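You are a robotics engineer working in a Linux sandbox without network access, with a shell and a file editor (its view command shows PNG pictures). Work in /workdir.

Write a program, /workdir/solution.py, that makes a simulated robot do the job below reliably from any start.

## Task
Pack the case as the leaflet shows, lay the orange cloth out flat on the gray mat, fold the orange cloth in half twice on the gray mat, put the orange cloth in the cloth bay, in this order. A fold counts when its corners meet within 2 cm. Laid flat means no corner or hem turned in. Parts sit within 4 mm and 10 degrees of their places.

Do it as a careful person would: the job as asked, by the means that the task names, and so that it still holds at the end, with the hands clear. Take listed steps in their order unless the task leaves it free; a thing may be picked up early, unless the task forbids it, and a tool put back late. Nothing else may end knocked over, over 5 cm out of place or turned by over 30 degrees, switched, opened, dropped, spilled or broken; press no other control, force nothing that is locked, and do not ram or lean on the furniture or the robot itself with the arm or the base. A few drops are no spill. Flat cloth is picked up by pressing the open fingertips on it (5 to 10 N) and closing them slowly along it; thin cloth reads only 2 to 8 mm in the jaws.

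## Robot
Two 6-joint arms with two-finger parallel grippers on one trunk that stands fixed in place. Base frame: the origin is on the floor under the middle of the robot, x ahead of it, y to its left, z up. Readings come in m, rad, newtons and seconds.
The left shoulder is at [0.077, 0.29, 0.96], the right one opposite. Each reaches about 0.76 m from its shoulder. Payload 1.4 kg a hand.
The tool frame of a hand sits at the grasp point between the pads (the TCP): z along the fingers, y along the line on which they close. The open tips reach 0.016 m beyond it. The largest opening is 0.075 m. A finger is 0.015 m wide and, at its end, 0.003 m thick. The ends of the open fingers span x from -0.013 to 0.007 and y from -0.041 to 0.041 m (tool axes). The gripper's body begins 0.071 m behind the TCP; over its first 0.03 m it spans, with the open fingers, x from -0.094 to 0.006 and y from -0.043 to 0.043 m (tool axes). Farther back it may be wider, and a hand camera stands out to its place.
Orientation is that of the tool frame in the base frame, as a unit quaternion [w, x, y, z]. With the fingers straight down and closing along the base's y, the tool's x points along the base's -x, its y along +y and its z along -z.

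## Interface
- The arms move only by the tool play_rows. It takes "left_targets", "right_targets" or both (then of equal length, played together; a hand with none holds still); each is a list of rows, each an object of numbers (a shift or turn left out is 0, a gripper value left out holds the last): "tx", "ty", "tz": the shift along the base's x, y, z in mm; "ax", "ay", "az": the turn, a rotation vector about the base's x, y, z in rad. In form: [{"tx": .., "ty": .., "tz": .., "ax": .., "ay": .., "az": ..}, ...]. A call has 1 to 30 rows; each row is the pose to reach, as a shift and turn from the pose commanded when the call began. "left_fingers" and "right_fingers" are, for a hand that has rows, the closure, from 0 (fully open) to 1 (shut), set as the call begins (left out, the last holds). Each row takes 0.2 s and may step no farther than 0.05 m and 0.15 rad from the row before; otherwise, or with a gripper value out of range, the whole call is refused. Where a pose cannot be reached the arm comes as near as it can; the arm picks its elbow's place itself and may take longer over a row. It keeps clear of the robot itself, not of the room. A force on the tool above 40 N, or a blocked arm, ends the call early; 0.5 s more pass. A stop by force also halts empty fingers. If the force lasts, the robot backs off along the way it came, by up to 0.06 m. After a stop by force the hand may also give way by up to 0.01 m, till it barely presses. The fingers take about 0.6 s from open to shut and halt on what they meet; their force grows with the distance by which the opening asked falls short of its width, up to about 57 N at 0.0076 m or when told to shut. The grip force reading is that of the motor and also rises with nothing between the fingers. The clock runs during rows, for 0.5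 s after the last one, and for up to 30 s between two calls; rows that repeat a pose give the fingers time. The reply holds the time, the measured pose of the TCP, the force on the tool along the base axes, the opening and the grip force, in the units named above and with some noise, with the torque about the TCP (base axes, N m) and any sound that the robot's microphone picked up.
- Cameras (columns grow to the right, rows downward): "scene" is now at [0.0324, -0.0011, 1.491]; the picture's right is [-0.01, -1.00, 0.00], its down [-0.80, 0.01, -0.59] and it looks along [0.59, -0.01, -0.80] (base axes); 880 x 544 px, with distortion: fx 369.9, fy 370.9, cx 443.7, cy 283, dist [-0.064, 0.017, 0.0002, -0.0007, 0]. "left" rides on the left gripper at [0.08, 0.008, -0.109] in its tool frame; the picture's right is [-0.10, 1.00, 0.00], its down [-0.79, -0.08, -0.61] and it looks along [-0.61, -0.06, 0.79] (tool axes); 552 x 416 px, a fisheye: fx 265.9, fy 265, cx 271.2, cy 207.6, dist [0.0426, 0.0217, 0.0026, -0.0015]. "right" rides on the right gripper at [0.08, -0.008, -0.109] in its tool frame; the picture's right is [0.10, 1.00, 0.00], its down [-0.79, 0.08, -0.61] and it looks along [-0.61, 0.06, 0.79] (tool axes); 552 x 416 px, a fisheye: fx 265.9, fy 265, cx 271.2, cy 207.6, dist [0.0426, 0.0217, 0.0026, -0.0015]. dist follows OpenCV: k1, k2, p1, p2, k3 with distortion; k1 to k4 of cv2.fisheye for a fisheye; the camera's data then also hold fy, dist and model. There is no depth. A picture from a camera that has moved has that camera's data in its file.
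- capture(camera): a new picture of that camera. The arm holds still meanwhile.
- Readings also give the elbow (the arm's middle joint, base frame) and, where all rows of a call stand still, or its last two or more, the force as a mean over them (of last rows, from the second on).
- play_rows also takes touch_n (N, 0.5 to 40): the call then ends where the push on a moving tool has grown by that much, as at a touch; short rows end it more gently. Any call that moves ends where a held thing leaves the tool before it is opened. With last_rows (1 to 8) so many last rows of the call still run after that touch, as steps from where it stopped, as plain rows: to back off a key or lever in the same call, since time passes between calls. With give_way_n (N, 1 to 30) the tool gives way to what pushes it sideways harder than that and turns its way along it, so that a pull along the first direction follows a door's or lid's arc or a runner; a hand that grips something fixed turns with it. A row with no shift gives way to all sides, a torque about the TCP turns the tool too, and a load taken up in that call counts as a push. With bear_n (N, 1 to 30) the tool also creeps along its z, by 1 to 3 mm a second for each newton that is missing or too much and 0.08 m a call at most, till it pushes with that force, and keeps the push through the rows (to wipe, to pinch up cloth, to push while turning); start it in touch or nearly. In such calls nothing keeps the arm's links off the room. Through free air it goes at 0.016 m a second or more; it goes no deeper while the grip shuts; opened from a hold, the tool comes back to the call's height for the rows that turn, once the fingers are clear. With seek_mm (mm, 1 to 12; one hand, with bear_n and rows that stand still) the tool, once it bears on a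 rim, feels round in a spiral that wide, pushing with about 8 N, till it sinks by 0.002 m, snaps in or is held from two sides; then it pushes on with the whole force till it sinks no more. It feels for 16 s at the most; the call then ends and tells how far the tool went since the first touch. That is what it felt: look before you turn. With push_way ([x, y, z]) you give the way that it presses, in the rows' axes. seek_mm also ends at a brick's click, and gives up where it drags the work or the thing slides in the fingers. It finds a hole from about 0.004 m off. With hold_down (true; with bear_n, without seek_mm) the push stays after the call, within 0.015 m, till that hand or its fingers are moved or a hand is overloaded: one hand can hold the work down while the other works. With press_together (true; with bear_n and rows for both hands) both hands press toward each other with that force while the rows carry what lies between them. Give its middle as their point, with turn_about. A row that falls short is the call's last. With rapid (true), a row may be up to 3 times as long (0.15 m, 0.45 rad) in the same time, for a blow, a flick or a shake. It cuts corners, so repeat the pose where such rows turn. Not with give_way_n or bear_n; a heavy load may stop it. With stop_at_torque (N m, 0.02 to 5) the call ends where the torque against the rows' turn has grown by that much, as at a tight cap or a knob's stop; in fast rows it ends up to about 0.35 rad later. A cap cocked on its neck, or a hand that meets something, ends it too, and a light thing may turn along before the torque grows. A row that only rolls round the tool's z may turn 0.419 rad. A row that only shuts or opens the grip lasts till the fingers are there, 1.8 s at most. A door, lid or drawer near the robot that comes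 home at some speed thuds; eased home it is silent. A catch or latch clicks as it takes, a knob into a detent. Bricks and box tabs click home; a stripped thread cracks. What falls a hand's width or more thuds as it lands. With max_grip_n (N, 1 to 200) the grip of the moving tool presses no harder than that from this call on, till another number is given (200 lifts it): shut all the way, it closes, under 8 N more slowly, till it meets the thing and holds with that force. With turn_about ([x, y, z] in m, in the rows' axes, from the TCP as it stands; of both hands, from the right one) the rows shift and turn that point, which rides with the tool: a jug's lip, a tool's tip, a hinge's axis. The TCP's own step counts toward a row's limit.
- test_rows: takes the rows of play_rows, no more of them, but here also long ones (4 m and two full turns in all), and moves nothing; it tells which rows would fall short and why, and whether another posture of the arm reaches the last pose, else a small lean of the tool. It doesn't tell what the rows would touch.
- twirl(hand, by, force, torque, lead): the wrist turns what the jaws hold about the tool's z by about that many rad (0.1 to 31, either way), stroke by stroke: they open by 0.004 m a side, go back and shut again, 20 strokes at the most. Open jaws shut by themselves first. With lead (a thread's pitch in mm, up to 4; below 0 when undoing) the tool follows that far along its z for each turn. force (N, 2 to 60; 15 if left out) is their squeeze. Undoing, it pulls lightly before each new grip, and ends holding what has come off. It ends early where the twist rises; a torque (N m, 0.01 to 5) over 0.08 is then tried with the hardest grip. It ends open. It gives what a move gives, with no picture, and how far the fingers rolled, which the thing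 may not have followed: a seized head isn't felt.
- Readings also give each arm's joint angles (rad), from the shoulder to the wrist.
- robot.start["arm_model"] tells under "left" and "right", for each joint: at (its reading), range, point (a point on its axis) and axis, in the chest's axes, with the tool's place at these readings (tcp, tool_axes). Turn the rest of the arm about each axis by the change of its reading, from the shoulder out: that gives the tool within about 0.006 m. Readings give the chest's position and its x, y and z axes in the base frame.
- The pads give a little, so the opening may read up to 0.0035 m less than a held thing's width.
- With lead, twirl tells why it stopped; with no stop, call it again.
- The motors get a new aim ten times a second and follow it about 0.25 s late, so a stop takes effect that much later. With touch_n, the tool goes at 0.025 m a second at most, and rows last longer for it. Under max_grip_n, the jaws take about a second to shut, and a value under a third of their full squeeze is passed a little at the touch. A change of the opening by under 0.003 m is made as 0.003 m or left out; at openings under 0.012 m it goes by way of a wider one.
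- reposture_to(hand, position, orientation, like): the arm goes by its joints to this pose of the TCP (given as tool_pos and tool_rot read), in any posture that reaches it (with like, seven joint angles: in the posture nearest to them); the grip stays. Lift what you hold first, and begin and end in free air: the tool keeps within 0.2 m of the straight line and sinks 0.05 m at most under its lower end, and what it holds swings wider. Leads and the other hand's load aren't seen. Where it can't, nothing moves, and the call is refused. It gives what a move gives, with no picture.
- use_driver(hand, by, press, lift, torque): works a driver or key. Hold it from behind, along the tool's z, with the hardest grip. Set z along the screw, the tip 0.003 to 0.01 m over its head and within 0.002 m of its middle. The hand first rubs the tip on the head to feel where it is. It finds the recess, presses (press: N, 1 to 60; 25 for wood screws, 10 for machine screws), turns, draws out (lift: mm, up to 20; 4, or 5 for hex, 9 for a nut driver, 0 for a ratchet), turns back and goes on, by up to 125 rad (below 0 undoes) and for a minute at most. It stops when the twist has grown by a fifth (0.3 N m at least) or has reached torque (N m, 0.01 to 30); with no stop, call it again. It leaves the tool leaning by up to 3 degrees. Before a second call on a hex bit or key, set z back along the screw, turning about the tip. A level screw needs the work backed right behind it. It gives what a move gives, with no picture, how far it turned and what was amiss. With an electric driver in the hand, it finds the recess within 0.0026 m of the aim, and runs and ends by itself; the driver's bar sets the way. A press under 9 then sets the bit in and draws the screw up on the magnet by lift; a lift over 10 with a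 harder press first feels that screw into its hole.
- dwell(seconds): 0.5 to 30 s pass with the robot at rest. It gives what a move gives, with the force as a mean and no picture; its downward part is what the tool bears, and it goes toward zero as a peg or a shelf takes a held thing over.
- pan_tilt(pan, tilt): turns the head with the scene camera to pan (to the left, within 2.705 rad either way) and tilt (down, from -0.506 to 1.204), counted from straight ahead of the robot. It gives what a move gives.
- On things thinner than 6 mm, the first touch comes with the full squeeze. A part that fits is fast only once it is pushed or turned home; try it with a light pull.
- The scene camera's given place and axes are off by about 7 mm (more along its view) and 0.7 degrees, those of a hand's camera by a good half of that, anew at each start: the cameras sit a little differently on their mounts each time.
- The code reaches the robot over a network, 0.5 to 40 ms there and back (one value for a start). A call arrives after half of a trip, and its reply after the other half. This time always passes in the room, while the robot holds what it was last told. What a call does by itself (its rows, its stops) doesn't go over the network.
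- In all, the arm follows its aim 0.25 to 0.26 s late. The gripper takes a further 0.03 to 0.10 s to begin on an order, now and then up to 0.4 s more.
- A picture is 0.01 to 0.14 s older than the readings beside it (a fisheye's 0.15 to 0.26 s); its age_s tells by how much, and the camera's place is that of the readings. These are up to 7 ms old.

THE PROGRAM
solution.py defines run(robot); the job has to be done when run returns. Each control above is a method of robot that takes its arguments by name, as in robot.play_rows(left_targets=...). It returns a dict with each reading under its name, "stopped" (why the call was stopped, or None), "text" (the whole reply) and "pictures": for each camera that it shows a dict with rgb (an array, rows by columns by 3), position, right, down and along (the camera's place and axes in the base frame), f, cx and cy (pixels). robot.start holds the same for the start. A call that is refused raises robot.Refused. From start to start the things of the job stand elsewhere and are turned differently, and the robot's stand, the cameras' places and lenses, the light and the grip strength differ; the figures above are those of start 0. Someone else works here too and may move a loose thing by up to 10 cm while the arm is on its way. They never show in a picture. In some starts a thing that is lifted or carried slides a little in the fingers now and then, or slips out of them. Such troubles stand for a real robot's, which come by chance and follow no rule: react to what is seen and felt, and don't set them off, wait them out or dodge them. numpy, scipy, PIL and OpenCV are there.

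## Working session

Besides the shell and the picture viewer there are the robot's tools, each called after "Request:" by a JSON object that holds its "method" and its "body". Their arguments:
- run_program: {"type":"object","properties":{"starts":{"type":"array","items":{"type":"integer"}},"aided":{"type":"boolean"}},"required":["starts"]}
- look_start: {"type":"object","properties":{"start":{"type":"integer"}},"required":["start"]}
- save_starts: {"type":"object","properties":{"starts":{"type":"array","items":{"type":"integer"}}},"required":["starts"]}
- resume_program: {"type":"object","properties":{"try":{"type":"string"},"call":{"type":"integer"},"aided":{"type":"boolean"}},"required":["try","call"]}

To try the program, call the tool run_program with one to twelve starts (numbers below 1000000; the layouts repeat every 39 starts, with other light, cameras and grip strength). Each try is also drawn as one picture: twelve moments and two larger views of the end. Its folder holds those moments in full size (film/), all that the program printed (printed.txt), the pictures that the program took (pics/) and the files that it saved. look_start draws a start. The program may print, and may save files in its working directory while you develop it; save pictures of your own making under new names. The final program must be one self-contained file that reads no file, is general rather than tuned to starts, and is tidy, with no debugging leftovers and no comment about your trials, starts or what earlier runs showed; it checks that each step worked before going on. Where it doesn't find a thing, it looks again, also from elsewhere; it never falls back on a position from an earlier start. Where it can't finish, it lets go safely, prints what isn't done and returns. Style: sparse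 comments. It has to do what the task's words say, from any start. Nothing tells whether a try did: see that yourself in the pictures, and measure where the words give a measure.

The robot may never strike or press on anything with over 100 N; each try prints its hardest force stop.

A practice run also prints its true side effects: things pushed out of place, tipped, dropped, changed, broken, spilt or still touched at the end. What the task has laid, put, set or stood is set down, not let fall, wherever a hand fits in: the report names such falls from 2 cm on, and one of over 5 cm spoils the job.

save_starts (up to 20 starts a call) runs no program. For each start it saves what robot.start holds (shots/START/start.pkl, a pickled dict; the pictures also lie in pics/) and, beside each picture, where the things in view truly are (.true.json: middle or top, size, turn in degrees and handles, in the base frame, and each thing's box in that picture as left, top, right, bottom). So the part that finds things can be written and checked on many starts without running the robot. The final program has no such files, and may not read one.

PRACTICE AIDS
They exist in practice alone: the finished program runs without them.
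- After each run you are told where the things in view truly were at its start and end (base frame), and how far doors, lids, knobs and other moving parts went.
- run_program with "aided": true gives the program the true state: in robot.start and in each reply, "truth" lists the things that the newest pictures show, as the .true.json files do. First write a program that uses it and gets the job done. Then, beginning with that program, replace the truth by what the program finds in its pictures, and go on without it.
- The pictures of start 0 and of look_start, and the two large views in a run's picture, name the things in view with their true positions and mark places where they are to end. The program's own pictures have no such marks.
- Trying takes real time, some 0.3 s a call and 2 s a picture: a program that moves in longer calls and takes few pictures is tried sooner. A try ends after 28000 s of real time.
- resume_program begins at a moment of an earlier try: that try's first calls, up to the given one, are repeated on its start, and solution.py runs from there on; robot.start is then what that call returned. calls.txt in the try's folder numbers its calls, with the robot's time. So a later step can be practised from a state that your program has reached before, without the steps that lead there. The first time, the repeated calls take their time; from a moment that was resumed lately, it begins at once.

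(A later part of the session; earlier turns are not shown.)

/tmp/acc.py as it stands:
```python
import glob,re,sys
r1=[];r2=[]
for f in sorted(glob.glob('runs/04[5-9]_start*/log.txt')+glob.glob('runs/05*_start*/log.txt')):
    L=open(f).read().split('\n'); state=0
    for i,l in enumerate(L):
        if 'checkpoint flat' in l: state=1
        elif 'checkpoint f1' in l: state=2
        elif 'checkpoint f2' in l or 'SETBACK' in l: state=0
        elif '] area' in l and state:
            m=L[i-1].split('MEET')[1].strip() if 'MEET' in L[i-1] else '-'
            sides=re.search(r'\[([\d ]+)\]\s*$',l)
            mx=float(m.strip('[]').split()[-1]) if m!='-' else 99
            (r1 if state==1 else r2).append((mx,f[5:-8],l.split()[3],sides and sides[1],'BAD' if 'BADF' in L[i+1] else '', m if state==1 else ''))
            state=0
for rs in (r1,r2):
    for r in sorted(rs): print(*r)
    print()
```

```bash
cd /workdir && python3 /tmp/acc.py | cut -c1-110; python3 rel.py 052 053 054 | cut -c1-420
```

```text
3.6 053_start35 0.481 131 273 128 260  [2.4 3.6]
3.6 053_start4 0.481 127 269 125 261  [3.  3.6]
3.7 054_start57 0.471 127 271 122 262  [2.4 3.7]
4.2 049_start14 0.480 127 274 130 262  [3.2 4.2]
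4.2 051_start0 0.493 119 272 130 263  [2.2 4.2]
4.2 053_start0 0.478 120 271 129 264  [3.7 4.2]
5.0 049_start19 0.489 127 271 121 263  [4.2 5. ]
5.0 054_start53 0.500 130 271 134 263  [4.6 5. ]
5.1 049_start25 0.483 127 272 132 261  [2.4 5.1]
5.7 045_start0 0.472 126 273 127 261  [5.1 5.7]
5.7 052_start6 0.490 124 271 131 263  [5.  5.7]
6.1 045_start14 0.492 135 273 132 256  [5.5 6.1]
6.1 049_start1 0.471 126 273 131 259  [1.7 6.1]
6.2 053_start1 0.477 122 274 123 263  [3.  6.2]
6.2 053_start32 0.483 129 272 129 258  [4.6 6.2]
6.2 054_start62 0.474 128 270 122 259  [4.2 6.2]
6.3 049_start7 0.498 121 271 129 263  [5.1 6.3]
6.4 049_start35 0.466 129 272 121 261  [6.1 6.4]
6.4 052_start12 0.491 123 271 132 263  [5.9 6.4]
6.5 049_start4 0.459 122 273 125 261  [3.2 6.5]
6.6 052_start25 0.499 128 272 134 266  [3.2 6.6]
6.7 053_start25 0.496 130 272 128 266  [6.2 6.7]
7.1 053_start33 0.492 129 271 132 260  [2.2 7.1]
7.2 049_start32 0.499 127 273 129 260  [4.6 7.2]
7.3 049_start0 0.493 122 273 131 261  [3.  7.3]
7.3 049_start7 0.471 129 275 126 261  [7.3 7.3]
7.3 053_start0 0.487 122 272 132 263  [3.2 7.3]
7.5 052_start15 0.497 125 271 133 261  [1.4 7.5]
7.9 051_start4 0.475 124 269 118 266  [2.2 7.9]
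8.0 053_start19 0.500 128 270 134 263  [1.4 8. ]
8.1 045_start14 0.469 126 275 130 258  [7.8 8.1]
8.1 049_start33 0.472 123 270 125 265  [8.1 8.1]
8.1 052_start8 0.462 125 274 118 261  [5.7 8.1]
8.1 054_start57 0.476 127 268 115 265 BAD [3.7 8.1]
8.5 051_start32 0.489 134 273 130 259  [3.5 8.5]
8.5 052_start9 0.490 130 270 131 261  [1.4 8.5]
8.5 053_start1 0.497 131 271 135 261  [7.7 8.5]
8.6 049_start11 0.493 124 272 131 269  [4.7 8.6]
8.8 051_start1 0.497 131 270 133 264  [4.1 8.8]
9.0 052_start3 0.497 133 271 133 260  [4.6 9. ]
9.1 054_start59 0.491 132 270 132 260  [3.3 9.1]
9.3 045_start1 0.495 123 270 132 261  [3.2 9.3]
9.3 054_start52 0.501 126 272 133 263  [3.7 9.3]
9.3 054_start55 0.496 128 271 133 265  [9.  9.3]
9.5 054_start61 0.494 129 269 132 262  [6.1 9.5]
10.0 052_start25 0.492 124 270 133 263  [ 3.2 10. ]
10.0 054_start54 0.490 124 272 131 265  [ 6.1 10. ]
10.1 052_start13 0.495 125 271 133 264  [ 3.2 10.1]
10.2 051_start7 0.493 129 269 134 262  [ 6.4 10.2]
10.5 053_start25 0.493 123 271 131 265  [ 2.2 10.5]
11.1 045_start7 0.503 122 271 133 262  [ 1.4 11.1]
11.1 054_start56 0.497 127 271 132 263  [10.7 11.1]
11.2 049_start0 0.489 114 271 127 265 BAD [ 1.  11.2]
11.4 049_start14 0.486 124 270 121 269  [10.8 11.4]
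13.5 054_start60 0.494 127 271 124 260  [ 7.3 13.5]
13.6 045_start19 0.499 129 270 132 258  [ 9.2 13.6]
14.1 045_start33 0.491 135 269 133 255  [14.1 14.1]
14.1 050_start42 0.502 132 271 134 258  [11.4 14.1]
14.3 052_start2 0.495 125 269 132 262  [10.9 14.3]
14.5 051_start35 0.495 133 273 130 264  [10.  14.5]
14.9 045_start4 0.460 121 269 123 255  [ 9.4 14.9]
15.1 051_start33 0.487 124 268 132 260  [ 2.8 15.1]
15.4 050_start48 0.498 130 269 132 261  [12.6 15.4]
15.7 052_start11 0.472 125 271 126 263  [ 1.  15.7]
16.2 053_start8 0.492 133 269 133 257  [13.2 16.2]
16.3 050_start51 0.501 132 269 134 260  [ 8.1 16.3]
16.3 051_start14 0.484 121 272 128 265  [ 2.2 16.3]
16.5 045_start25 0.472 113 271 120 264 BAD [ 1.7 16.5]
16.5 050_start38 0.497 133 270 132 260  [14.1 16.5]
17.9 050_start45 0.498 129 270 133 263  [11.4 17.9]
18.1 050_start41 0.501 132 267 132 256  [15.8 18.1]
18.2 050_start36 0.500 134 271 133 262  [ 8.2 18.2]
18.2 050_start49 0.504 132 270 134 263  [ 8.2 18.2]
18.5 053_start7 0.475 118 270 125 264  [14.4 18.5]
19.1 050_start34 0.494 130 270 133 262  [ 9.2 19.1]
21.2 052_start10 0.486 120 268 131 263  [ 8.  21.2]
24.3 050_start28 0.484 133 274 133 252  [12.7 24.3]
25.4 045_start11 0.508 104 268 135 264 BAD [21.6 25.4]
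26.4 053_start11 0.504 133 271 130 260  [ 7.3 26.4]
27.1 054_start58 0.480 118 272 128 265  [ 5.1 27.1]
29.9 050_start37 0.494 128 270 132 262  [12.2 29.9]

9.4 053_start1 0.247 137 134 128 128  
10.4 053_start0 0.256 136 136 114 132 BAD 
10.7 053_start32 0.256 137 136 134 134  
11.4 045_start7 0.249 136 135 131 129  
11.7 052_start25 0.251 136 138 121 133  
11.7 052_start9 0.251 137 136 131 132  
12.1 054_start61 0.247 136 135 128 134  
12.3 051_start1 0.256 136 135 129 137  
12.4 049_start25 0.250 129 130 124 138  
12.8 053_start19 0.258 136 143 120 135  
13.0 045_start0 0.251 135 129 129 135  
13.0 051_start14 0.253 132 136 130 128  
13.1 050_start36 0.260 139 131 136 131  
13.3 054_start52 0.251 134 136 129 138  
13.5 050_start42 0.257 143 131 129 128  
13.5 051_start7 0.252 135 135 129 136  
13.5 054_start62 0.241 131 133 133 130  
13.7 050_start38 0.252 138 133 130 131  
13.8 050_start37 0.248 139 134 132 126  
14.0 049_start7 0.259 133 117 140 130  
14.0 054_start53 0.255 136 136 128 139  
14.2 054_start55 0.247 137 124 136 130  
15.1 045_start14 0.243 138 132 131 133  
15.2 052_start13 0.249 134 138 120 138  
15.2 054_start57 0.251 134 132 134 129  
15.5 045_start19 0.258 135 137 131 139  
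16.3 049_start33 0.243 127 128 129 132  
16.3 050_start49 0.262 139 137 121 136  
16.3 054_start56 0.257 141 133 129 137  
16.4 052_start15 0.255 135 138 121 135  
16.6 049_start14 0.255 134 124 135 137  
16.6 054_start54 0.258 133 138 123 140  
17.1 052_start12 0.259 131 139 117 133  
17.3 050_start51 0.260 139 141 124 137  
17.4 049_start11 0.252 141 129 133 125  
17.7 049_start32 0.260 141 138 125 134  
18.4 050_start34 0.253 138 125 134 132  
18.4 053_start8 0.256 141 134 133 127  
18.4 054_start59 0.257 137 131 141 126  
18.5 049_start0 0.260 140 119 141 132  
18.6 049_start7 0.249 134 135 132 128  
18.7 049_start19 0.260 139 134 127 138  
18.8 052_start10 0.255 136 135 112 139 BAD 
19.1 050_start48 0.265 139 134 116 142  
19.5 052_start3 0.253 136 138 124 140  
19.9 054_start60 0.253 139 136 126 139  
20.1 053_start33 0.255 138 142 114 134 BAD 
21.0 053_start35 0.261 137 136 133 135  
21.2 053_start1 0.252 137 131 132 132  
21.4 051_start4 0.260 142 130 132 136  
21.5 050_start28 0.253 137 135 131 119  
21.6 051_start35 0.256 137 134 133 131  
21.9 050_start41 0.259 139 133 127 138  
22.2 051_start0 0.270 142 137 122 129  
22.4 053_start7 0.245 126 119 141 124  
23.5 049_start35 0.234 128 131 119 119  
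23.8 052_start6 0.260 133 144 115 138  
24.2 051_start32 0.254 139 138 120 131  
24.4 049_start1 0.261 140 134 130 133  
24.8 053_start4 0.254 140 135 118 138  
25.0 049_start4 0.260 133 134 140 119  
25.8 052_start11 0.248 128 131 128 127  
27.6 045_start33 0.245 135 124 130 126  
27.7 050_start45 0.273 142 152 120 141 BAD 
27.9 053_start25 0.271 138 151 123 131 BAD 
28.5 053_start25 0.271 138 148 122 143 BAD 
30.2 051_start33 0.247 135 136 122 137  
33.9 045_start1 0.248 134 140 116 126  
37.0 045_start4 0.245 128 131 123 134  
37.0 053_start11 0.252 140 133 128 128  
39.1 054_start58 0.246 133 119 138 119  
39.7 045_start14 0.249 118 132 120 144 BAD 

052_start10  {3.7@16} | top 8,1,0 28,-122,110 26,-124,110 [167] | arr 6,1,1 9,3,23 11,-20,31 [38] | arr 5,1,1 3,5,24 11,-11,32 [35] | arr 5,1,1 2,5,24 11,-10,32 [35] | - 4,0,2 -1,18,4 -5,4,3 [18] L136 135 112 139 BAD
052_start11  {2.7@12} | top -3,0,0 3,-83,99 3,-142,106 [177] | arr -4,0,0 10,-10,7 9,-59,38 [71] | arr -3,1,0 11,0,6 11,-49,38 [64] | - -6,-1,0 -4,0,3 9,-2,21 [25] L128 131 128 127 | shu -10,-1,0 -6,3,2 4,1,12 [18] | bay -11,-3,2 -6,-3,5 -2,-10,11 [15]
052_start12  {2.7@13} | top 5,-4,1 3,-120,101 13,-133,98 [165] | arr 4,-4,1 -5,-29,39 10,-47,39 [61] | arr 4,-4,2 -2,-19,41 12,-35,40 [54] | - 3,-5,2 -8,8,3 -6,-3,3 [17] L131 139 117 133 | shu 2,-4,2 -8,5,5 -6,-10,4 [15] | bay 2,-11,1 -6,-9,3 -8,-26,3 [27]
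052_start13  {3.0@7} | top 9,-1,1 13,-91,106 16,-121,98 [156] | arr 6,0,2 15,4,9 11,-33,36 [50] | arr 6,0,2 13,13,11 13,-24,38 [46] | - 3,-2,2 6,12,7 1,6,8 [15] L134 138 120 138 | shu 2,-1,2 3,13,4 0,4,6 [14] | bay 2,-1,1 8,10,6 5,-3,6 [14]
052_start15  {2.2@51} | top 5,-5,2 3,-103,102 11,-104,99 [144] | arr 5,-5,2 0,-23,43 10,-28,39 [49] | arr 5,-5,2 -1,-19,43 9,-24,39 [47] | - 6,-4,2 -8,4,5 -2,-5,8 [16] L135 138 121 135 | shu 5,-3,3 -8,1,4 -3,-11,6 [13] | bay 5,-1,3 -4,1,4 -3,-13,5 [14]
052_start2  {7.5@33} L129 200 131 201 BAD
052_start25  {7.0@17} L 94 259 132 264 BAD L128 272 134 266 {3.1@12} | top 7,-2,1 14,-128,119 23,-129,117 [175] | arr 7,-1,1 0,-24,46 12,-27,45 [53] | arr 7,-1,1 1,-22,46 13,-25,45 [53] | - 5,-1,2 -5,5,2 1,-1,4 [11] L136 138 121 133 | shu 3,-2,3 -6,3,3 -1,-9,3 [13] | bay 2,0,2 -5,1,2 -3,-13,1 [14]
052_start3  {2.1@54} | top 8,-5,1 18,-127,113 28,-133,108 [173] | arr 6,-3,2 9,-36,42 28,-46,44 [69] | arr 6,-3,2 9,-33,44 27,-42,45 [67] | - 3,-3,2 1,7,8 10,-5,16 [19] L136 138 124 140 | shu 3,-3,1 1,7,5 8,-3,8 [12] | bay 2,-2,2 10,3,8 15,-8,11 [20]
052_start6  {2.7@9} | top 3,-5,1 4,-113,102 11,-123,103 [160] | arr 1,-2,5 9,0,25 15,-26,41 [50] | arr 1,-2,5 7,-1,27 17,-23,42 [50] | arr 1,-2,6 6,-2,31 17,-21,43 [50] | - -1,-2,2 5,21,2 4,16,2 [23] L133 144 115 138 | shu -1,-2,1 6,18,1 5,13,2 [21] | bay 1,-1,2 12,12,5 11,7,5 [17]
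052_start8  {7.4@22} BAD
052_start9  {2.7@7} | top 8,0,3 2,-105,97 9,-117,104 [156] | arr 8,0,3 -2,-16,32 7,-22,34 [41] | arr 9,0,3 -3,-10,33 6,-17,35 [39] | - 7,0,3 -4,4,2 -3,-3,3 [11] L137 136 131 132 | shu 7,0,3 -4,4,1 -3,-4,4 [11] | bay 6,0,3 -2,0,5 -2,-11,5 [13]
053_start0  {2.2@57} | top 6,2,1 11,-76,95 45,-149,89 [179] | arr 6,2,1 -2,3,16 33,-50,37 [70] | arr 6,3,1 -2,6,15 32,-46,38 [67] | - 6,3,1 -4,3,0 0,0,9 [10] L136 136 114 132 BAD L120 271 129 264 {1.9@56} | top 4,5,2 5,-100,100 11,-105,107 [152] | arr 2,5,0 23,5,24 20,-8,31 [38]
053_start1  {2.9@14} | top 7,-4,0 27,-70,95 7,-116,106 [157] | arr 7,-2,0 10,5,10 9,-15,35 [39] | - 3,-3,0 3,1,2 -1,-7,-1 [9] L137 134 128 128 | shu 3,-3,1 -1,0,1 -2,-11,0 [11] | bay 3,-1,1 5,1,2 2,-13,2 [14] | - 3,-1,1 5,1,2 2,-13,2 [14] L136 119 152 139 BAD L122 274 123 263 {1.9@57} | top 2,-1,1 17,-74,98 21,-105,111 [154] | arr 1,1,3 10,4,10 24,-3,31 [39] | arr 2,2,3 9,10,12 25,3,31 [39] | - 2,2,3 4,6,4 19,5,8 [21
053_start11  {2.2@57} | top 25,-5,-1 6,-131,96 10,-141,88 [166] | arr 25,-4,-1 12,-37,35 17,-50,26 [58] | - 23,-3,-2 7,-4,25 7,-8,31 [37] L140 133 128 128 | shu 18,0,-2 3,-1,13 3,-3,20 [26] | bay 13,0,8 7,-4,24 -1,-16,27 [31]
053_start19  {2.2@50} | top 7,-1,0 15,-88,113 23,-105,115 [157] | arr 6,0,1 2,8,26 12,2,30 [32] | - 6,-1,0 -4,7,0 1,2,3 [12] L136 143 120 135 | shu 5,0,1 -7,6,0 -2,-2,3 [13] | bay 4,0,1 2,4,3 4,-8,3 [12]
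053_start25  {2.3@59} | top 11,-3,1 24,-142,107 27,-141,106 [179] | arr 9,-2,2 9,-43,41 14,-41,40 [60] | - 4,-2,0 -20,12,3 -17,10,6 [27] L138 151 123 131 BAD L130 272 128 266 {2.0@58} | top 1,1,5 20,-125,118 33,-141,102 [177] | arr 0,1,5 11,-5,49 37,-48,32 [68] | - -3,3,3 -9,26,0 -2,28,5 [28] L138 148 122 143 BAD
053_start32  {3.7@15} | top 2,5,3 3,-121,110 -3,-121,108 [165] | arr 3,6,3 10,-28,41 5,-28,38 [51] | - 0,6,2 1,8,7 -4,-1,5 [10] L137 136 134 134 | shu -1,7,1 0,10,3 -6,1,3 [10] | bay 0,4,4 8,5,6 1,-4,4 [11]
053_start33  {8.1@27} L126 268 131 260 {6.2@26} L124 268 132 263 {7.0@23} L126 269 132 264 {2.4@49} | top 6,-7,1 37,-139,108 44,-140,100 [179] | arr 5,-4,2 14,-14,54 24,-37,42 [60] | - 2,-4,1 0,16,1 0,12,7 [20] L138 142 114 134 BAD
053_start35  {7.3@17} L129 271 129 262 {4.6@6} | top -2,-3,1 -6,-140,99 -4,-143,95 [171] | arr -1,2,3 0,-48,32 2,-53,25 [59] | arr 0,3,3 -2,-42,33 1,-47,26 [55] | arr 0,4,3 -2,-42,33 1,-47,27 [56] | - 0,4,4 -8,-4,14 -6,-9,18 [21] L137 136 133 135 | shu -2,4,4 -6,-5,11 -4,-8,13 [15] | bay -1,1,6 -6,-9,10 -7,-12,14 [19] | - -1,1,6 -6,-9,10 -7,-12,14 [19] L134 138 140 139 BAD
053_start4  {2.3@56} | top 1,2,0 12,-121,113 9,-137,103 [173] | arr 0,3,0 9,-2,37 6,-38,25 [48] | arr -1,3,0 10,4,35 6,-33,23 [43] | - -1,2,0 5,16,8 5,3,24 [24] L140 135 118 138 | shu -3,2,0 2,17,4 1,8,10 [17] | bay -2,-1,3 5,8,12 -4,-7,8 [17]
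053_start7  {3.1@57} | top 13,-2,1 27,-120,90 29,-130,101 [167] | arr 11,-1,1 -3,-20,30 11,-9,24 [37] | - 8,-1,1 -12,-9,7 2,-6,3 [22] L126 119 141 124 | shu 3,-3,2 -14,-10,9 0,-7,4 [19] | bay 2,-1,2 -12,-4,7 -2,-11,4 [15]
053_start8  {4.6@10} | top 14,0,2 12,-115,104 3,-123,98 [157] | arr 13,1,3 19,-27,37 11,-33,39 [52] | arr 13,2,3 20,-20,37 12,-25,38 [47] | - 9,1,2 12,7,12 0,-2,10 [18] L141 134 133 127 | shu 9,1,2 11,7,9 0,-2,9 [15] | bay 8,0,3 14,5,9 8,-4,9 [17]
054_start52  {2.1@55} | top 8,-2,1 5,-109,91 10,-115,97 [150] | arr 7,-1,1 1,-20,34 9,-22,33 [40] | arr 7,-1,1 1,-20,35 9,-21,34 [40] | - 3,-2,2 0,10,7 2,1,7 [13] L134 136 129 138 | - 3,-1,2 -1,10,5 1,1,5 [12] L133 136 127 138 | shu 3,-1,2 -2,10,5 1,-1,5 [12] | bay 2,-2,2 4,4,7 2,-10,5 [14]
054_start53  {2.2@57} | top 4,-1,1 12,-126,113 15,-124,104 [169] | arr 4,-1,2 3,-33,44 13,-40,42 [59] | arr 4,-2,1 2,-26,43 13,-33,41 [54] | arr 4,-2,1 4,-22,42 14,-29,41 [52] | - 3,-2,2 -2,11,3 0,-1,3 [13] L136 136 128 139 | - 2,-1,2 -3,11,3 -1,-1,3 [13] L136 136 128 139 | shu 2,-2,2 -3,9,5 -1,-4,4 [13] | bay 1,-1,2 3,6,6 -1,-10,3 [16]
054_start54  {2.4@52} | top 10,-1,0 7,-106,104 23,-130,98 [164] | arr 9,1,0 -1,-21,35 17,-45,37 [60] | arr 9,1,1 0,-18,37 17,-37,38 [55] | arr 9,0,1 -1,-15,37 17,-35,38 [54] | - 6,0,0 -6,11,3 -3,-4,9 [16] L133 138 123 140 | - 5,0,1 -7,10,2 -4,-3,3 [15] L132 137 125 141 | shu 4,0,1 -6,6,5 -2,-10,6 [16] | bay 3,-1,1 -3,2,7 -3,-15,6 [17]
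054_start55  {3.9@11} | top 9,-3,1 11,-114,108 14,-129,105 [166] | arr 9,-2,1 2,-21,24 7,-30,27 [40] | arr 9,-1,2 0,-6,26 6,-15,29 [33] | arr 9,-1,2 0,-3,26 6,-12,29 [31] | - 7,-1,2 -3,-3,0 -4,-10,1 [14] L137 124 136 130 | - 7,-2,2 -4,-4,0 -5,-11,0 [15] L136 124 138 130 | shu 7,-1,2 -5,-4,0 -6,-12,0 [17] | bay 6,-2,2 -4,-3,0 -7,-16,0 [19]
054_start56  {2.2@54} | top 12,0,1 17,-114,118 25,-131,105 [169] | arr 12,1,1 3,-23,43 14,-37,41 [56] | arr 12,0,1 4,-12,43 15,-25,42 [51] | arr 12,0,1 4,-10,43 15,-23,42 [50] | - 9,0,2 -1,7,4 -2,-9,1 [16] L141 133 129 137 | - 9,0,2 -2,7,3 -4,-9,0 [16] L141 133 129 137 | shu 9,0,2 -1,8,4 -2,-10,1 [18] | bay 8,0,3 5,4,3 3,-11,1 [15]
054_start57  BAD L127 271 122 262 {2.3@55} | top -1,-4,0 -4,-126,96 -6,-121,92 [158] | arr -2,-2,0 3,-49,32 3,-49,28 [58] | arr -2,-1,1 3,-43,32 4,-43,28 [53] | arr -2,-1,1 4,-40,32 4,-41,28 [51] | - -3,0,3 -4,-4,11 -3,-10,11 [15] L134 132 134 129 | - -3,1,2 -4,-3,7 -4,-9,8 [12] L134 132 135 129 | shu -3,1,3 -4,-3,9 -3,-9,10 [13] | bay -3,0,3 -2,-6,8 -7,-13,7 [16]
054_start58  {3.6@12} | top 3,-3,1 32,-117,107 5,-117,87 [161] | arr 0,-2,2 28,-20,32 1,-30,13 [46] | arr 0,-2,3 29,-7,35 0,-17,24 [45] | - 0,-2,1 30,7,5 -6,-8,7 [39] L133 119 138 119 | - -1,-2,1 31,7,3 -8,-8,1 [41] L133 119 141 119 | shu -1,-2,1 31,9,4 -5,-9,3 [40] | bay 0,0,1 37,-5,4 -6,-13,4 [43]
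054_start59  {3.4@14} | top 2,1,0 4,-117,109 -4,-114,104 [160] | arr 2,1,4 13,-37,40 4,-34,34 [56] | - 1,2,3 12,5,13 4,-3,12 [18] L137 131 141 126 | - 0,1,2 11,5,9 3,-4,8 [15] L138 132 141 128 | shu 0,1,2 10,5,10 4,-6,10 [15] | bay -1,1,3 12,2,12 -4,-21,8 [28]
054_start60  {7.2@18} L117 267 128 263 {3.2@5} | top 9,8,1 -2,-115,103 -9,-109,99 [160] | arr 10,9,1 5,-26,47 0,-26,40 [58] | arr 10,9,1 7,-24,46 2,-23,41 [55] | - 10,10,2 1,15,13 -3,9,9 [19] L139 136 126 139 | - 8,7,1 0,14,2 -4,6,1 [14] L138 137 132 137 | shu 7,6,1 -2,13,2 -4,5,1 [13] | bay 3,5,3 -1,8,6 -3,-4,3 [12]
054_start61  {3.1@10} | top 8,1,3 28,-135,120 30,-141,114 [183] | arr 9,1,3 23,-32,54 23,-41,51 [69] | - 4,1,2 4,11,3 3,7,5 [12] L136 135 128 134 | - 5,0,2 4,10,2 2,6,4 [10] L136 134 130 134 | shu 4,1,2 3,11,2 1,5,7 [11] | bay 4,0,4 7,5,11 0,-8,11 [14]
054_start62  {2.5@15} | top -4,-3,0 10,-139,102 6,-149,103 [181] | arr -4,-2,0 18,-50,38 15,-59,39 [72] | - -8,-3,-1 -5,-6,6 -6,-9,8 [13] L131 133 133 130 | - -10,-3,0 -7,-6,3 -7,-8,4 [11] L131 133 134 129 | shu -10,-4,0 -6,-7,3 -7,-11,5 [13] | bay -10,-1,1 -1,-5,3 -12,-24,-1 [26]
```

```bash
cd /workdir && cat > /tmp/mis.py <<'E'
import glob,re,ast,numpy as np
rows=[]
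for f in sorted(glob.glob('runs/04[9]_start*/log.txt')+glob.glob('runs/05*_start*/log.txt')):
    L=open(f).read().split('\n'); cur=[]
    for i,l in enumerate(L):
        if 'checkpoint flat' in l: cur=[]; on=True
        if '   misses' in l:
            m=ast.literal_eval(l.split('misses ')[1]); n=l.split()[0][1:]
            prev=[x for x in L[i-2:i] if 'TRUE' in x][-1]
            c=np.array(ast.literal_eval(prev.split('corners ')[1])); low=c[np.argsort(c[:,2])[:2]]; low=low[np.argsort(-low[:,1])]
            cur.append((n,'late' in prev,m,low))
        elif '] area' in l and cur:
            me=L[i-1].split('MEET')[1].strip() if 'MEET' in L[i-1] else '[99]'
            mx=float(me.strip('[]').split()[-1])
            rows.append((mx,f[5:-8],' | '.join('%s%s L%s R%s T%s'%('late ' if late else '',n,tuple(int(v) for v in m['left']) if 'left' in m else '-',tuple(int(v) for v in m['right']) if 'right' in m else '-',(low[0]-low[1]).tolist()[:2]+low[:,2].tolist()) for n,late,m,low in cur).replace(', ',',')))
            cur=[]
for r in sorted(rows): print(*r)
E
python3 /tmp/mis.py | cut -c1-210
```

```text
3.6 053_start35 107 L(-13,-1) R(-16,-7) T[8,263,1,1] | late 109 L(0,2) R(0,-3) T[7,263,1,1]
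3.6 053_start4 124 L(4,-1) R(-3,-2) T[8,259,4,5] | late 126 L(0,0) R(1,0) T[8,259,4,5]
3.7 054_start57 517 L(3,2) R(-4,-4) T[7,264,6,3] | late 519 L(1,2) R(0,-2) T[7,264,6,3]
4.2 049_start14 196 L(-3,8) R(-4,4) T[-2,262,6,1]
4.2 051_start0 87 L(-17,-1) R(-6,-5) T[-12,262,4,1] | late 89 L(1,1) R(1,-1) T[-12,262,4,1]
4.2 053_start0 307 L(-3,4) R(-11,0) T[6,261,8,2] | late 309 L(0,1) R(0,-1) T[6,261,8,2]
5.0 049_start19 133 L(-1,-4) R(-2,-6) T[1,259,1,4]
5.0 054_start53 383 L(-11,6) R(-8,3) T[-7,262,3,6] | late 385 L(-4,1) R(2,0) T[-13,263,3,6]
5.1 049_start25 96 L(-18,5) R(-13,-1) T[-4,262,5,3]
5.7 052_start6 193 L(-12,4) R(-12,1) T[-1,262,1,3] | late 195 L(-1,1) R(1,-1) T[-2,263,1,3]
6.1 049_start1 224 L(-8,-1) R(-13,-3) T[3,259,3,1]
6.2 053_start1 313 L(-4,-12) R(8,-17) T[-14,263,7,7] | late 315 L(6,1) R(-7,-4) T[-1,265,7,5]
6.2 053_start32 112 L(-7,-10) R(-4,-11) T[2,257,6,12] | late 114 L(2,1) R(-5,0) T[8,258,6,11]
6.2 054_start62 336 L(-8,-11) R(-5,-9) T[0,253,10,1] | late 338 L(3,-2) R(-5,-1) T[8,253,10,1]
6.3 049_start7 87 L(-8,7) R(0,5) T[-4,261,1,5]
6.4 049_start35 250 L(4,15) R(-8,16) T[16,258,1,1]
6.4 052_start12 108 L(-13,3) R(-7,1) T[-7,262,2,3] | late 110 L(-1,1) R(0,0) T[-8,261,2,3]
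6.5 049_start4 130 L(0,-2) R(-2,-3) T[3,261,1,5]
6.6 052_start25 194 L(-13,7) R(-9,3) T[-6,262,1,9] | late 196 L(-4,1) R(4,0) T[-13,263,1,9]
6.7 053_start25 232 L(-2,0) R(-5,-4) T[2,261,12,5] | late 234 L(1,1) R(0,-1) T[2,261,12,5]
7.1 053_start33 99 L(-8,4) R(-5,5) T[-6,259,1,1] | late 101 L(-6,1) R(4,1) T[-14,260,1,1]
7.2 049_start32 94 L(-13,-6) R(-14,-8) T[4,262,1,1]
7.3 049_start0 167 L(-13,-1) R(-5,-4) T[-9,263,1,1]
7.3 049_start7 289 L(-3,-5) R(-5,-3) T[6,261,1,2]
7.3 053_start0 98 L(-14,6) R(-12,4) T[-3,263,1,1] | late 100 L(-2,2) R(1,1) T[-8,263,1,1]
7.5 052_start15 120 L(-13,9) R(-12,7) T[-2,261,1,2] | late 122 L(-3,0) R(2,0) T[-7,262,1,2]
7.9 051_start4 171 L(13,8) R(-2,6) T[14,260,9,6] | late 173 L(1,0) R(2,-1) T[13,260,9,6]
8.0 053_start19 97 L(-10,6) R(-7,1) T[-6,264,3,1] | late 99 L(-5,2) R(2,-1) T[-11,263,3,1]
8.1 049_start33 99 L(-7,6) R(-9,7) T[-1,258,1,1]
8.1 052_start8 212 L(-3,-15) R(10,-19) T[-16,262,9,4] | late 214 L(6,0) R(-7,-2) T[-5,263,9,5]
8.1 054_start57 435 L(9,4) R(-3,-2) T[13,264,5,4] | late 437 L(1,1) R(1,-3) T[12,264,5,4]
8.5 051_start32 106 L(-10,-8) R(-12,-11) T[4,263,3,3] | late 108 L(1,1) R(0,-1) T[7,263,3,3]
8.5 052_start9 130 L(-9,8) R(-9,4) T[-1,263,2,1] | late 132 L(-1,-1) R(3,-1) T[-5,263,1,1]
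8.5 053_start1 96 L(-15,6) R(-11,5) T[-4,259,3,10] | late 98 L(-4,1) R(3,0) T[-10,260,3,10]
8.6 049_start11 208 L(-1,-7) R(4,-13) T[-4,265,5,1]
8.8 051_start1 99 L(-14,7) R(-12,4) T[-3,262,5,1] | late 101 L(-4,2) R(3,0) T[-11,263,5,1]
9.0 052_start3 120 L(-13,4) R(-6,5) T[-11,259,2,1] | late 122 L(-2,0) R(2,-1) T[-15,260,2,1]
9.1 054_start59 574 L(-9,-2) R(-17,-2) T[5,259,1,1] | late 576 L(0,1) R(0,-1) T[6,259,1,1]
9.3 054_start52 400 L(-9,8) R(-11,4) T[0,263,2,2] | late 402 L(-2,2) R(2,-1) T[-4,264,1,2]
9.3 054_start55 435 L(-15,5) R(-5,1) T[-9,262,1,8] | late 437 L(-3,1) R(1,0) T[-13,262,1,8]
9.5 054_start61 370 L(-7,11) R(-4,3) T[-1,264,1,2] | late 372 L(0,1) R(1,-2) T[-4,265,1,1]
10.0 052_start25 99 L(-14,4) R(-8,-1) T[-7,262,1,2] | late 101 L(-2,2) R(1,-1) T[-10,263,1,2]
10.0 054_start54 347 L(-11,8) R(-6,6) T[-6,261,2,1] | late 349 L(-5,1) R(3,-1) T[-15,263,2,1]
10.1 052_start13 111 L(-6,9) R(-8,6) T[0,262,1,1] | late 113 L(-7,1) R(5,1) T[-12,262,1,2]
10.2 051_start7 98 L(-13,3) R(-8,0) T[-2,262,1,3] | late 100 L(-2,1) R(2,0) T[-6,263,1,3]
10.5 053_start25 88 L(-3,18) R(-9,15) T[4,262,1,2] | late 90 L(-9,2) R(8,1) T[-14,263,1,2]
11.1 054_start56 321 L(-11,8) R(-2,7) T[-6,257,2,11] | late 323 L(-8,1) R(7,0) T[-19,258,2,11]
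11.2 049_start0 98 L(-12,6) R(-12,2) T[-2,263,1,1]
11.4 049_start14 89 L(2,18) R(-7,15) T[6,261,2,6]
13.5 054_start60 570 L(14,11) R(-3,9) T[19,254,5,10] | late 572 L(-2,2) R(3,1) T[13,255,4,10]
14.1 050_start42 355 L(-7,5) R(-7,4) T[-2,261,3,1] | late 357 L(12,1) R(21,0) T[-12,261,3,1]
14.3 052_start2 105 L(-10,4) R(4,-1) T[-13,259,1,1] | late 107 L(-2,2) R(3,0) T[-17,259,1,1]
14.5 051_start35 162 L(-10,-5) R(-7,-12) T[1,264,1,4] | late 164 L(2,1) R(-1,-3) T[6,265,1,2]
15.1 051_start33 99 L(5,17) R(-4,18) T[7,260,1,1] | late 101 L(-4,3) R(10,0) T[-7,262,1,1]
15.4 050_start48 336 L(-13,6) R(-5,2) T[-9,262,2,5] | late 338 L(16,1) R(18,0) T[-12,262,2,5]
15.7 052_start11 118 L(-8,-13) R(0,-18) T[-8,262,13,1] | late 120 L(6,1) R(-13,-3) T[12,263,12,1]
16.2 053_start8 185 L(-10,0) R(-12,-3) T[-2,262,5,1] | late 187 L(0,-1) R(0,0) T[-1,262,4,1]
16.3 050_start51 477 L(-18,8) R(-11,4) T[-5,261,1,3] | late 479 L(12,1) R(20,1) T[-12,262,1,3]
16.3 051_start14 89 L(15,29) R(-9,26) T[20,261,3,6] | late 91 L(-16,4) R(14,2) T[-10,263,3,6]
16.5 050_start38 356 L(-11,3) R(-5,-1) T[-7,264,1,1] | late 358 L(13,2) R(17,0) T[-8,264,1,1]
17.9 050_start45 402 L(-9,10) R(-9,7) T[1,262,1,5] | late 404 L(11,0) R(21,0) T[-8,262,1,5]
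18.1 050_start41 350 L(-6,9) R(-4,4) T[-3,262,1,2] | late 352 L(14,1) R(18,-1) T[-7,264,1,2]
18.2 050_start36 379 L(-11,8) R(-10,4) T[-7,263,2,2] | late 381 L(13,1) R(19,0) T[-15,263,2,2]
18.2 050_start49 343 L(-11,9) R(-13,4) T[-2,262,2,7] | late 345 L(12,2) R(20,0) T[-8,263,2,7]
18.5 053_start7 104 L(2,22) R(-8,20) T[14,261,1,6] | late 106 L(-11,2) R(9,2) T[-8,263,1,7]
19.1 050_start34 607 L(-10,12) R(-9,9) T[-2,262,3,3] | late 609 L(11,1) R(22,0) T[-13,262,3,4]
21.2 052_start10 120 L(-14,11) R(-10,9) T[-5,261,3,8] | late 122 L(-2,3) R(3,0) T[-10,262,3,8]
24.3 050_start28 384 L(1,-11) R(2,-13) T[-3,258,11,1] | late 386 L(22,-2) R(10,1) T[7,257,11,1]
26.4 053_start11 263 L(-14,-1) R(-10,-9) T[-4,267,2,1] | late 265 L(1,3) R(-1,-3) T[-3,268,2,1]
27.1 054_start58 473 L(-13,-6) R(-6,-6) T[-2,258,2,2] | late 475 L(0,0) R(0,0) T[-2,258,2,2]
29.9 050_start37 367 L(-2,-1) R(-1,-4) T[-3,262,1,6] | late 369 L(17,1) R(17,0) T[-3,262,1,6]
```

```bash
cd /workdir && for r in 054_start58 053_start11 052_start10; do grep -A22 'checkpoint flat' runs/$r/log.txt | grep -E 'shut|misses|TRUE|area|carried' | cut -c1-170 | head -16; ls runs/$r/pics | grep scene | tr '\n' ' ' | tail -c 330; echo; done; ls runs/055_start71/pics | grep 'scene.png' | tail -22 | tr '\n' ' '
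```

```text
[467 769s]   shut left 0.0016 50.0000
[467 769s]   shut right 0.0016 49.8000
[468 769s] shut TRUE open 0.8900 top 0.7520 corners [[81, 99, 1], [90, -163, 1], [-149, -174, 0], [-155, 91, 1]]
[471 773s]   carried left 0.0016 50.1000 miss [ 1.2 -0.1 -0.1] F [ 0.2  1.7 -1.6]
[471 773s]   carried right 0.0016 50.5000 miss [-0.  -0.1 -2.9] F [-0.8 -3.2 -3.3]
[472 776s]   carried left 0.0016 50.0000 miss [-0.1 -1.2  0.7] F [-0.1 -1.3  1.1]
[472 776s]   carried right 0.0016 49.7000 miss [-1.5  0.6 -2.6] F [0.7 2.2 0.3]
[473 776s] trailed TRUE open 0.5700 top 0.8520 corners [[-146, 76, 2], [-144, -182, 2], [-2, -183, 87], [4, 77, 89]]
[473 776s]    misses {'left': [-13.0, -6.0], 'right': [-6.0, -6.0]}
[474 779s]   carried left 0.0016 49.7000 miss [ 0.7  2.3 -2.2] F [ 3.2 -0.1 -1. ]
[474 779s]   carried right 0.0016 49.8000 miss [ 0.6 -0.8 -3. ] F [ 4.1  3.3 -0.4]
[475 779s] late TRUE open 0.4900 top 0.8020 corners [[-146, 76, 2], [-144, -182, 2], [-80, -187, 40], [-80, 76, 39]]
[475 779s]    misses {'left': [0.0, -0.0], 'right': [-0.0, -0.0]}
[476 782s]   carried left 0.0016 49.8000 miss [ 2.  -2.9  3.5] F [1.2 0.9 3.2]
[476 782s]   carried right 0.0016 50.1000 miss [0.  0.4 3. ] F [ 0.2 -0.4  1.9]
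[483 795s]  TRUE open 0.4700 top 0.7630 corners [[-164, 76, 2], [-137, -189, 1], [-110, -187, 2], [-161, 72, 3]]
_scene.png 510_scene.json 510_scene.png 512_scene.json 512_scene.png 520_scene.json 520_scene.png 532_scene.json 532_scene.png 535_scene.json 535_scene.png 537_scene.json 537_scene.png 539_scene.json 539_scene.png 548_scene.json 548_scene.png 557_scene.json 557_scene.png 570_scene.json 570_scene.png 581_scene.json 581_scene.png 
[257 392s]   shut left 0.0015 58.1000
[257 392s]   shut right 0.0015 57.9000
[258 392s] shut TRUE open 0.9100 top 0.7550 corners [[-94, 191, 0], [-86, -72, 1], [152, -70, 9], [147, 198, 1]]
[261 396s]   carried left 0.0015 58.0000 miss [ 1.1 -0.   0.6] F [-2.  -0.4 -2.7]
[261 396s]   carried right 0.0015 58.1000 miss [ 2.7  0.7 -1.7] F [-0.2  0.3 -1.4]
[262 399s]   carried left 0.0015 58.2000 miss [-0.9 -1.  -1.3] F [-2.4  0.6  1.2]
[262 399s]   carried right 0.0015 57.7000 miss [-0.1  1.   3.4] F [-1.6 -0.7 -1.1]
[263 399s] trailed TRUE open 0.6200 top 0.8550 corners [[90, 174, 90], [89, -85, 94], [-55, -93, 1], [-59, 174, 2]]
[263 399s]    misses {'left': [-14.0, -1.0], 'right': [-10.0, -9.0]}
[264 402s]   carried left 0.0015 58.4000 miss [-0.6  2.1 -1.2] F [ 3.1 -1.8 -0.1]
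[264 402s]   carried right 0.0015 58.4000 miss [-0.3 -0.9 -2.5] F [3.1 1.7 0.2]
[265 402s] late TRUE open 0.5100 top 0.8020 corners [[2, 173, 44], [6, -91, 41], [-55, -94, 1], [-58, 174, 2]]
[265 402s]    misses {'left': [1.0, 3.0], 'right': [-1.0, -3.0]}
[266 405s]   carried left 0.0015 58.0000 miss [ 2.6 -1.   2.5] F [1.2 0.8 3. ]
[266 405s]   carried right 0.0015 58.5000 miss [ 0.2 -1.1  0.7] F [0.8 0.8 1.7]
[273 414s]  TRUE open 0.5100 top 0.7580 corners [[-44, 167, 2], [-71, -91, 2], [-78, -93, 1], [-70, 171, 4]]
_scene.png 276_scene.json 276_scene.png 285_scene.json 285_scene.png 290_scene.json 290_scene.png 292_scene.json 292_scene.png 300_scene.json 300_scene.png 311_scene.json 311_scene.png 314_scene.json 314_scene.png 316_scene.json 316_scene.png 325_scene.json 325_scene.png 338_scene.json 338_scene.png 350_scene.json 350_scene.png 
[114 230s]   shut left 0.0022 7.3000
[114 230s]   shut right 0.0022 8.8000
[115 230s] shut TRUE open 0.9200 top 0.7550 corners [[97, 111, 1], [108, -151, 1], [-132, -173, 1], [-143, 92, 1]]
[118 234s]   carried left 0.0022 7.0000 miss [ 0.8 -0.5 -1. ] F [-3.   0.1 -3.1]
[118 234s]   carried right 0.0022 8.9000 miss [-1.1 -0.7 -0. ] F [-1.2 -3.8 -1.9]
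[119 237s]   carried left 0.0022 7.3000 miss [-0.4 -0.7  4.6] F [ 1.7 -0.7  0.5]
[119 237s]   carried right 0.0022 8.7000 miss [-1.7  1.5 -0.3] F [2.7 1.4 0.3]
[120 237s] trailed TRUE open 0.6200 top 0.8560 corners [[-94, 117, 3], [-89, -144, 8], [59, -149, 90], [52, 105, 97]]
[120 237s]    misses {'left': [-14.0, 11.0], 'right': [-10.0, 9.0]}
[121 240s]   carried left 0.0022 6.8000 miss [-0.3  3.2 -2.8] F [ 3.9 -1.3 -0.7]
[121 240s]   carried right 0.0022 9.3000 miss [ 0.3 -2.7 -2.8] F [ 3.9  1.6 -0.3]
[122 240s] late TRUE open 0.5100 top 0.8030 corners [[-97, 118, 3], [-87, -144, 8], [-24, -144, 41], [-34, 119, 42]]
[122 240s]    misses {'left': [-2.0, 3.0], 'right': [3.0, 0.0]}
[123 242s]   carried left 0.0022 7.2000 miss [-0.4  0.5 -0.7] F [0.1 1.2 0.9]
[123 242s]   carried right 0.0022 8.9000 miss [1.1 1.4 3.2] F [ 0.3 -0.6  1.4]
[130 251s]  TRUE open 0.4900 top 0.7580 corners [[-122, 115, 2], [-77, -146, 4], [-57, -139, 3], [-114, 115, 2]]
_scene.png 218_scene.json 218_scene.png 234_scene.json 234_scene.png 245_scene.json 245_scene.png 261_scene.json 261_scene.png 272_scene.json 272_scene.png 287_scene.json 287_scene.png 297_scene.json 297_scene.png 308_scene.json 308_scene.png 318_scene.json 318_scene.png 327_scene.json 327_scene.png 338_scene.json 338_scene.png 
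005_scene.png 1009_scene.png 1011_scene.png 1013_scene.png 1022_scene.png 1031_scene.png 1053_scene.png 806_scene.png 831_scene.png 854_scene.png 865_scene.png 876_scene.png 887_scene.png 909_scene.png 931_scene.png 942_scene.png 953_scene.png 964_scene.png 975_scene.png 986_scene.png 988_scene.png 996_scene.png 
```

```bash
cd /workdir && cat tsheet.py | head -40; python3 tsheet.py v/a.png 5 380 0.2 054_start58:466-500 053_start11:263-276 052_start10:120-131 055_start71:975-1022
```

```text
# tsheet.py out cols size half RUN_startN[:from-to | :a,b,c] ... top-down scene pictures of tidy runs
import sys,glob,json,cv2,numpy as np,re,os
out,cols,size,half=sys.argv[1],int(sys.argv[2]),int(sys.argv[3]),float(sys.argv[4]); ims=[]
def top(path,mid,half,size,z=0.741):
    j=json.load(open(path[:-3]+'json')); im=cv2.imread(path)
    g=np.linspace(half,-half,size); X,Y=np.meshgrid(mid[0]+g,mid[1]+g,indexing='ij')
    P=np.dstack([X,Y,np.full_like(X,z)])-j['position']; R=np.array([j['right'],j['down'],j['along']]); c=P@R.T
    x,y=c[...,0]/c[...,2],c[...,1]/c[...,2]; r2=x*x+y*y; k=j['dist']; d=1+k[0]*r2+k[1]*r2*r2
    u=j['f']*(x*d+2*k[2]*x*y+k[3]*(r2+2*x*x))+j['cx']; v=j['fy']*(y*d+k[2]*(r2+2*y*y)+2*k[3]*x*y)+j['cy']
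    return cv2.remap(im,u.astype('f4'),v.astype('f4'),cv2.INTER_CUBIC)
for a in sys.argv[5:]:
    run,_,sel=a.partition(':'); fs={int(os.path.basename(f).split('_')[0]):f for f in glob.glob('runs/%s/pics/*_scene.png'%run)}
    ns=sorted(fs)
    if '-' in sel: lo,hi=map(int,sel.split('-')); ns=[n for n in ns if lo<=n<=hi]
    elif sel.startswith('L'): ns=ns[-int(sel[1:]):]
    elif sel: ns=list(map(int,sel.split(',')))
    for n in ns:
        mid=np.array([0.38,0.05])
        if half<0.2:
            w=top(fs[n],(0.38,0),0.45,300).astype(int); m=(w[...,2]>1.6*w[...,1])&(w[...,2]>2.2*w[...,0])&(w[...,2]>90)
            k,l,st,c=cv2.connectedComponentsWithStats(m.astype('u1'))
            if k>1: b=1+np.argmax(st[1:,4]); mid=np.array([0.38+0.45-(st[b,1]+st[b,3]/2)*0.003,0.45-(st[b,0]+st[b,2]/2)*0.003])
        im=top(fs[n],mid,half,size); cv2.putText(im,'%s:%d'%(run.split('start')[1],n),(3,12),0,.42,(255,255,255)); ims.append(im)
while len(ims)%cols: ims.append(ims[0]*0)
cv2.imwrite(out,np.vstack([np.hstack(ims[i:i+cols]) for i in range(0,len(ims),cols)]))
```

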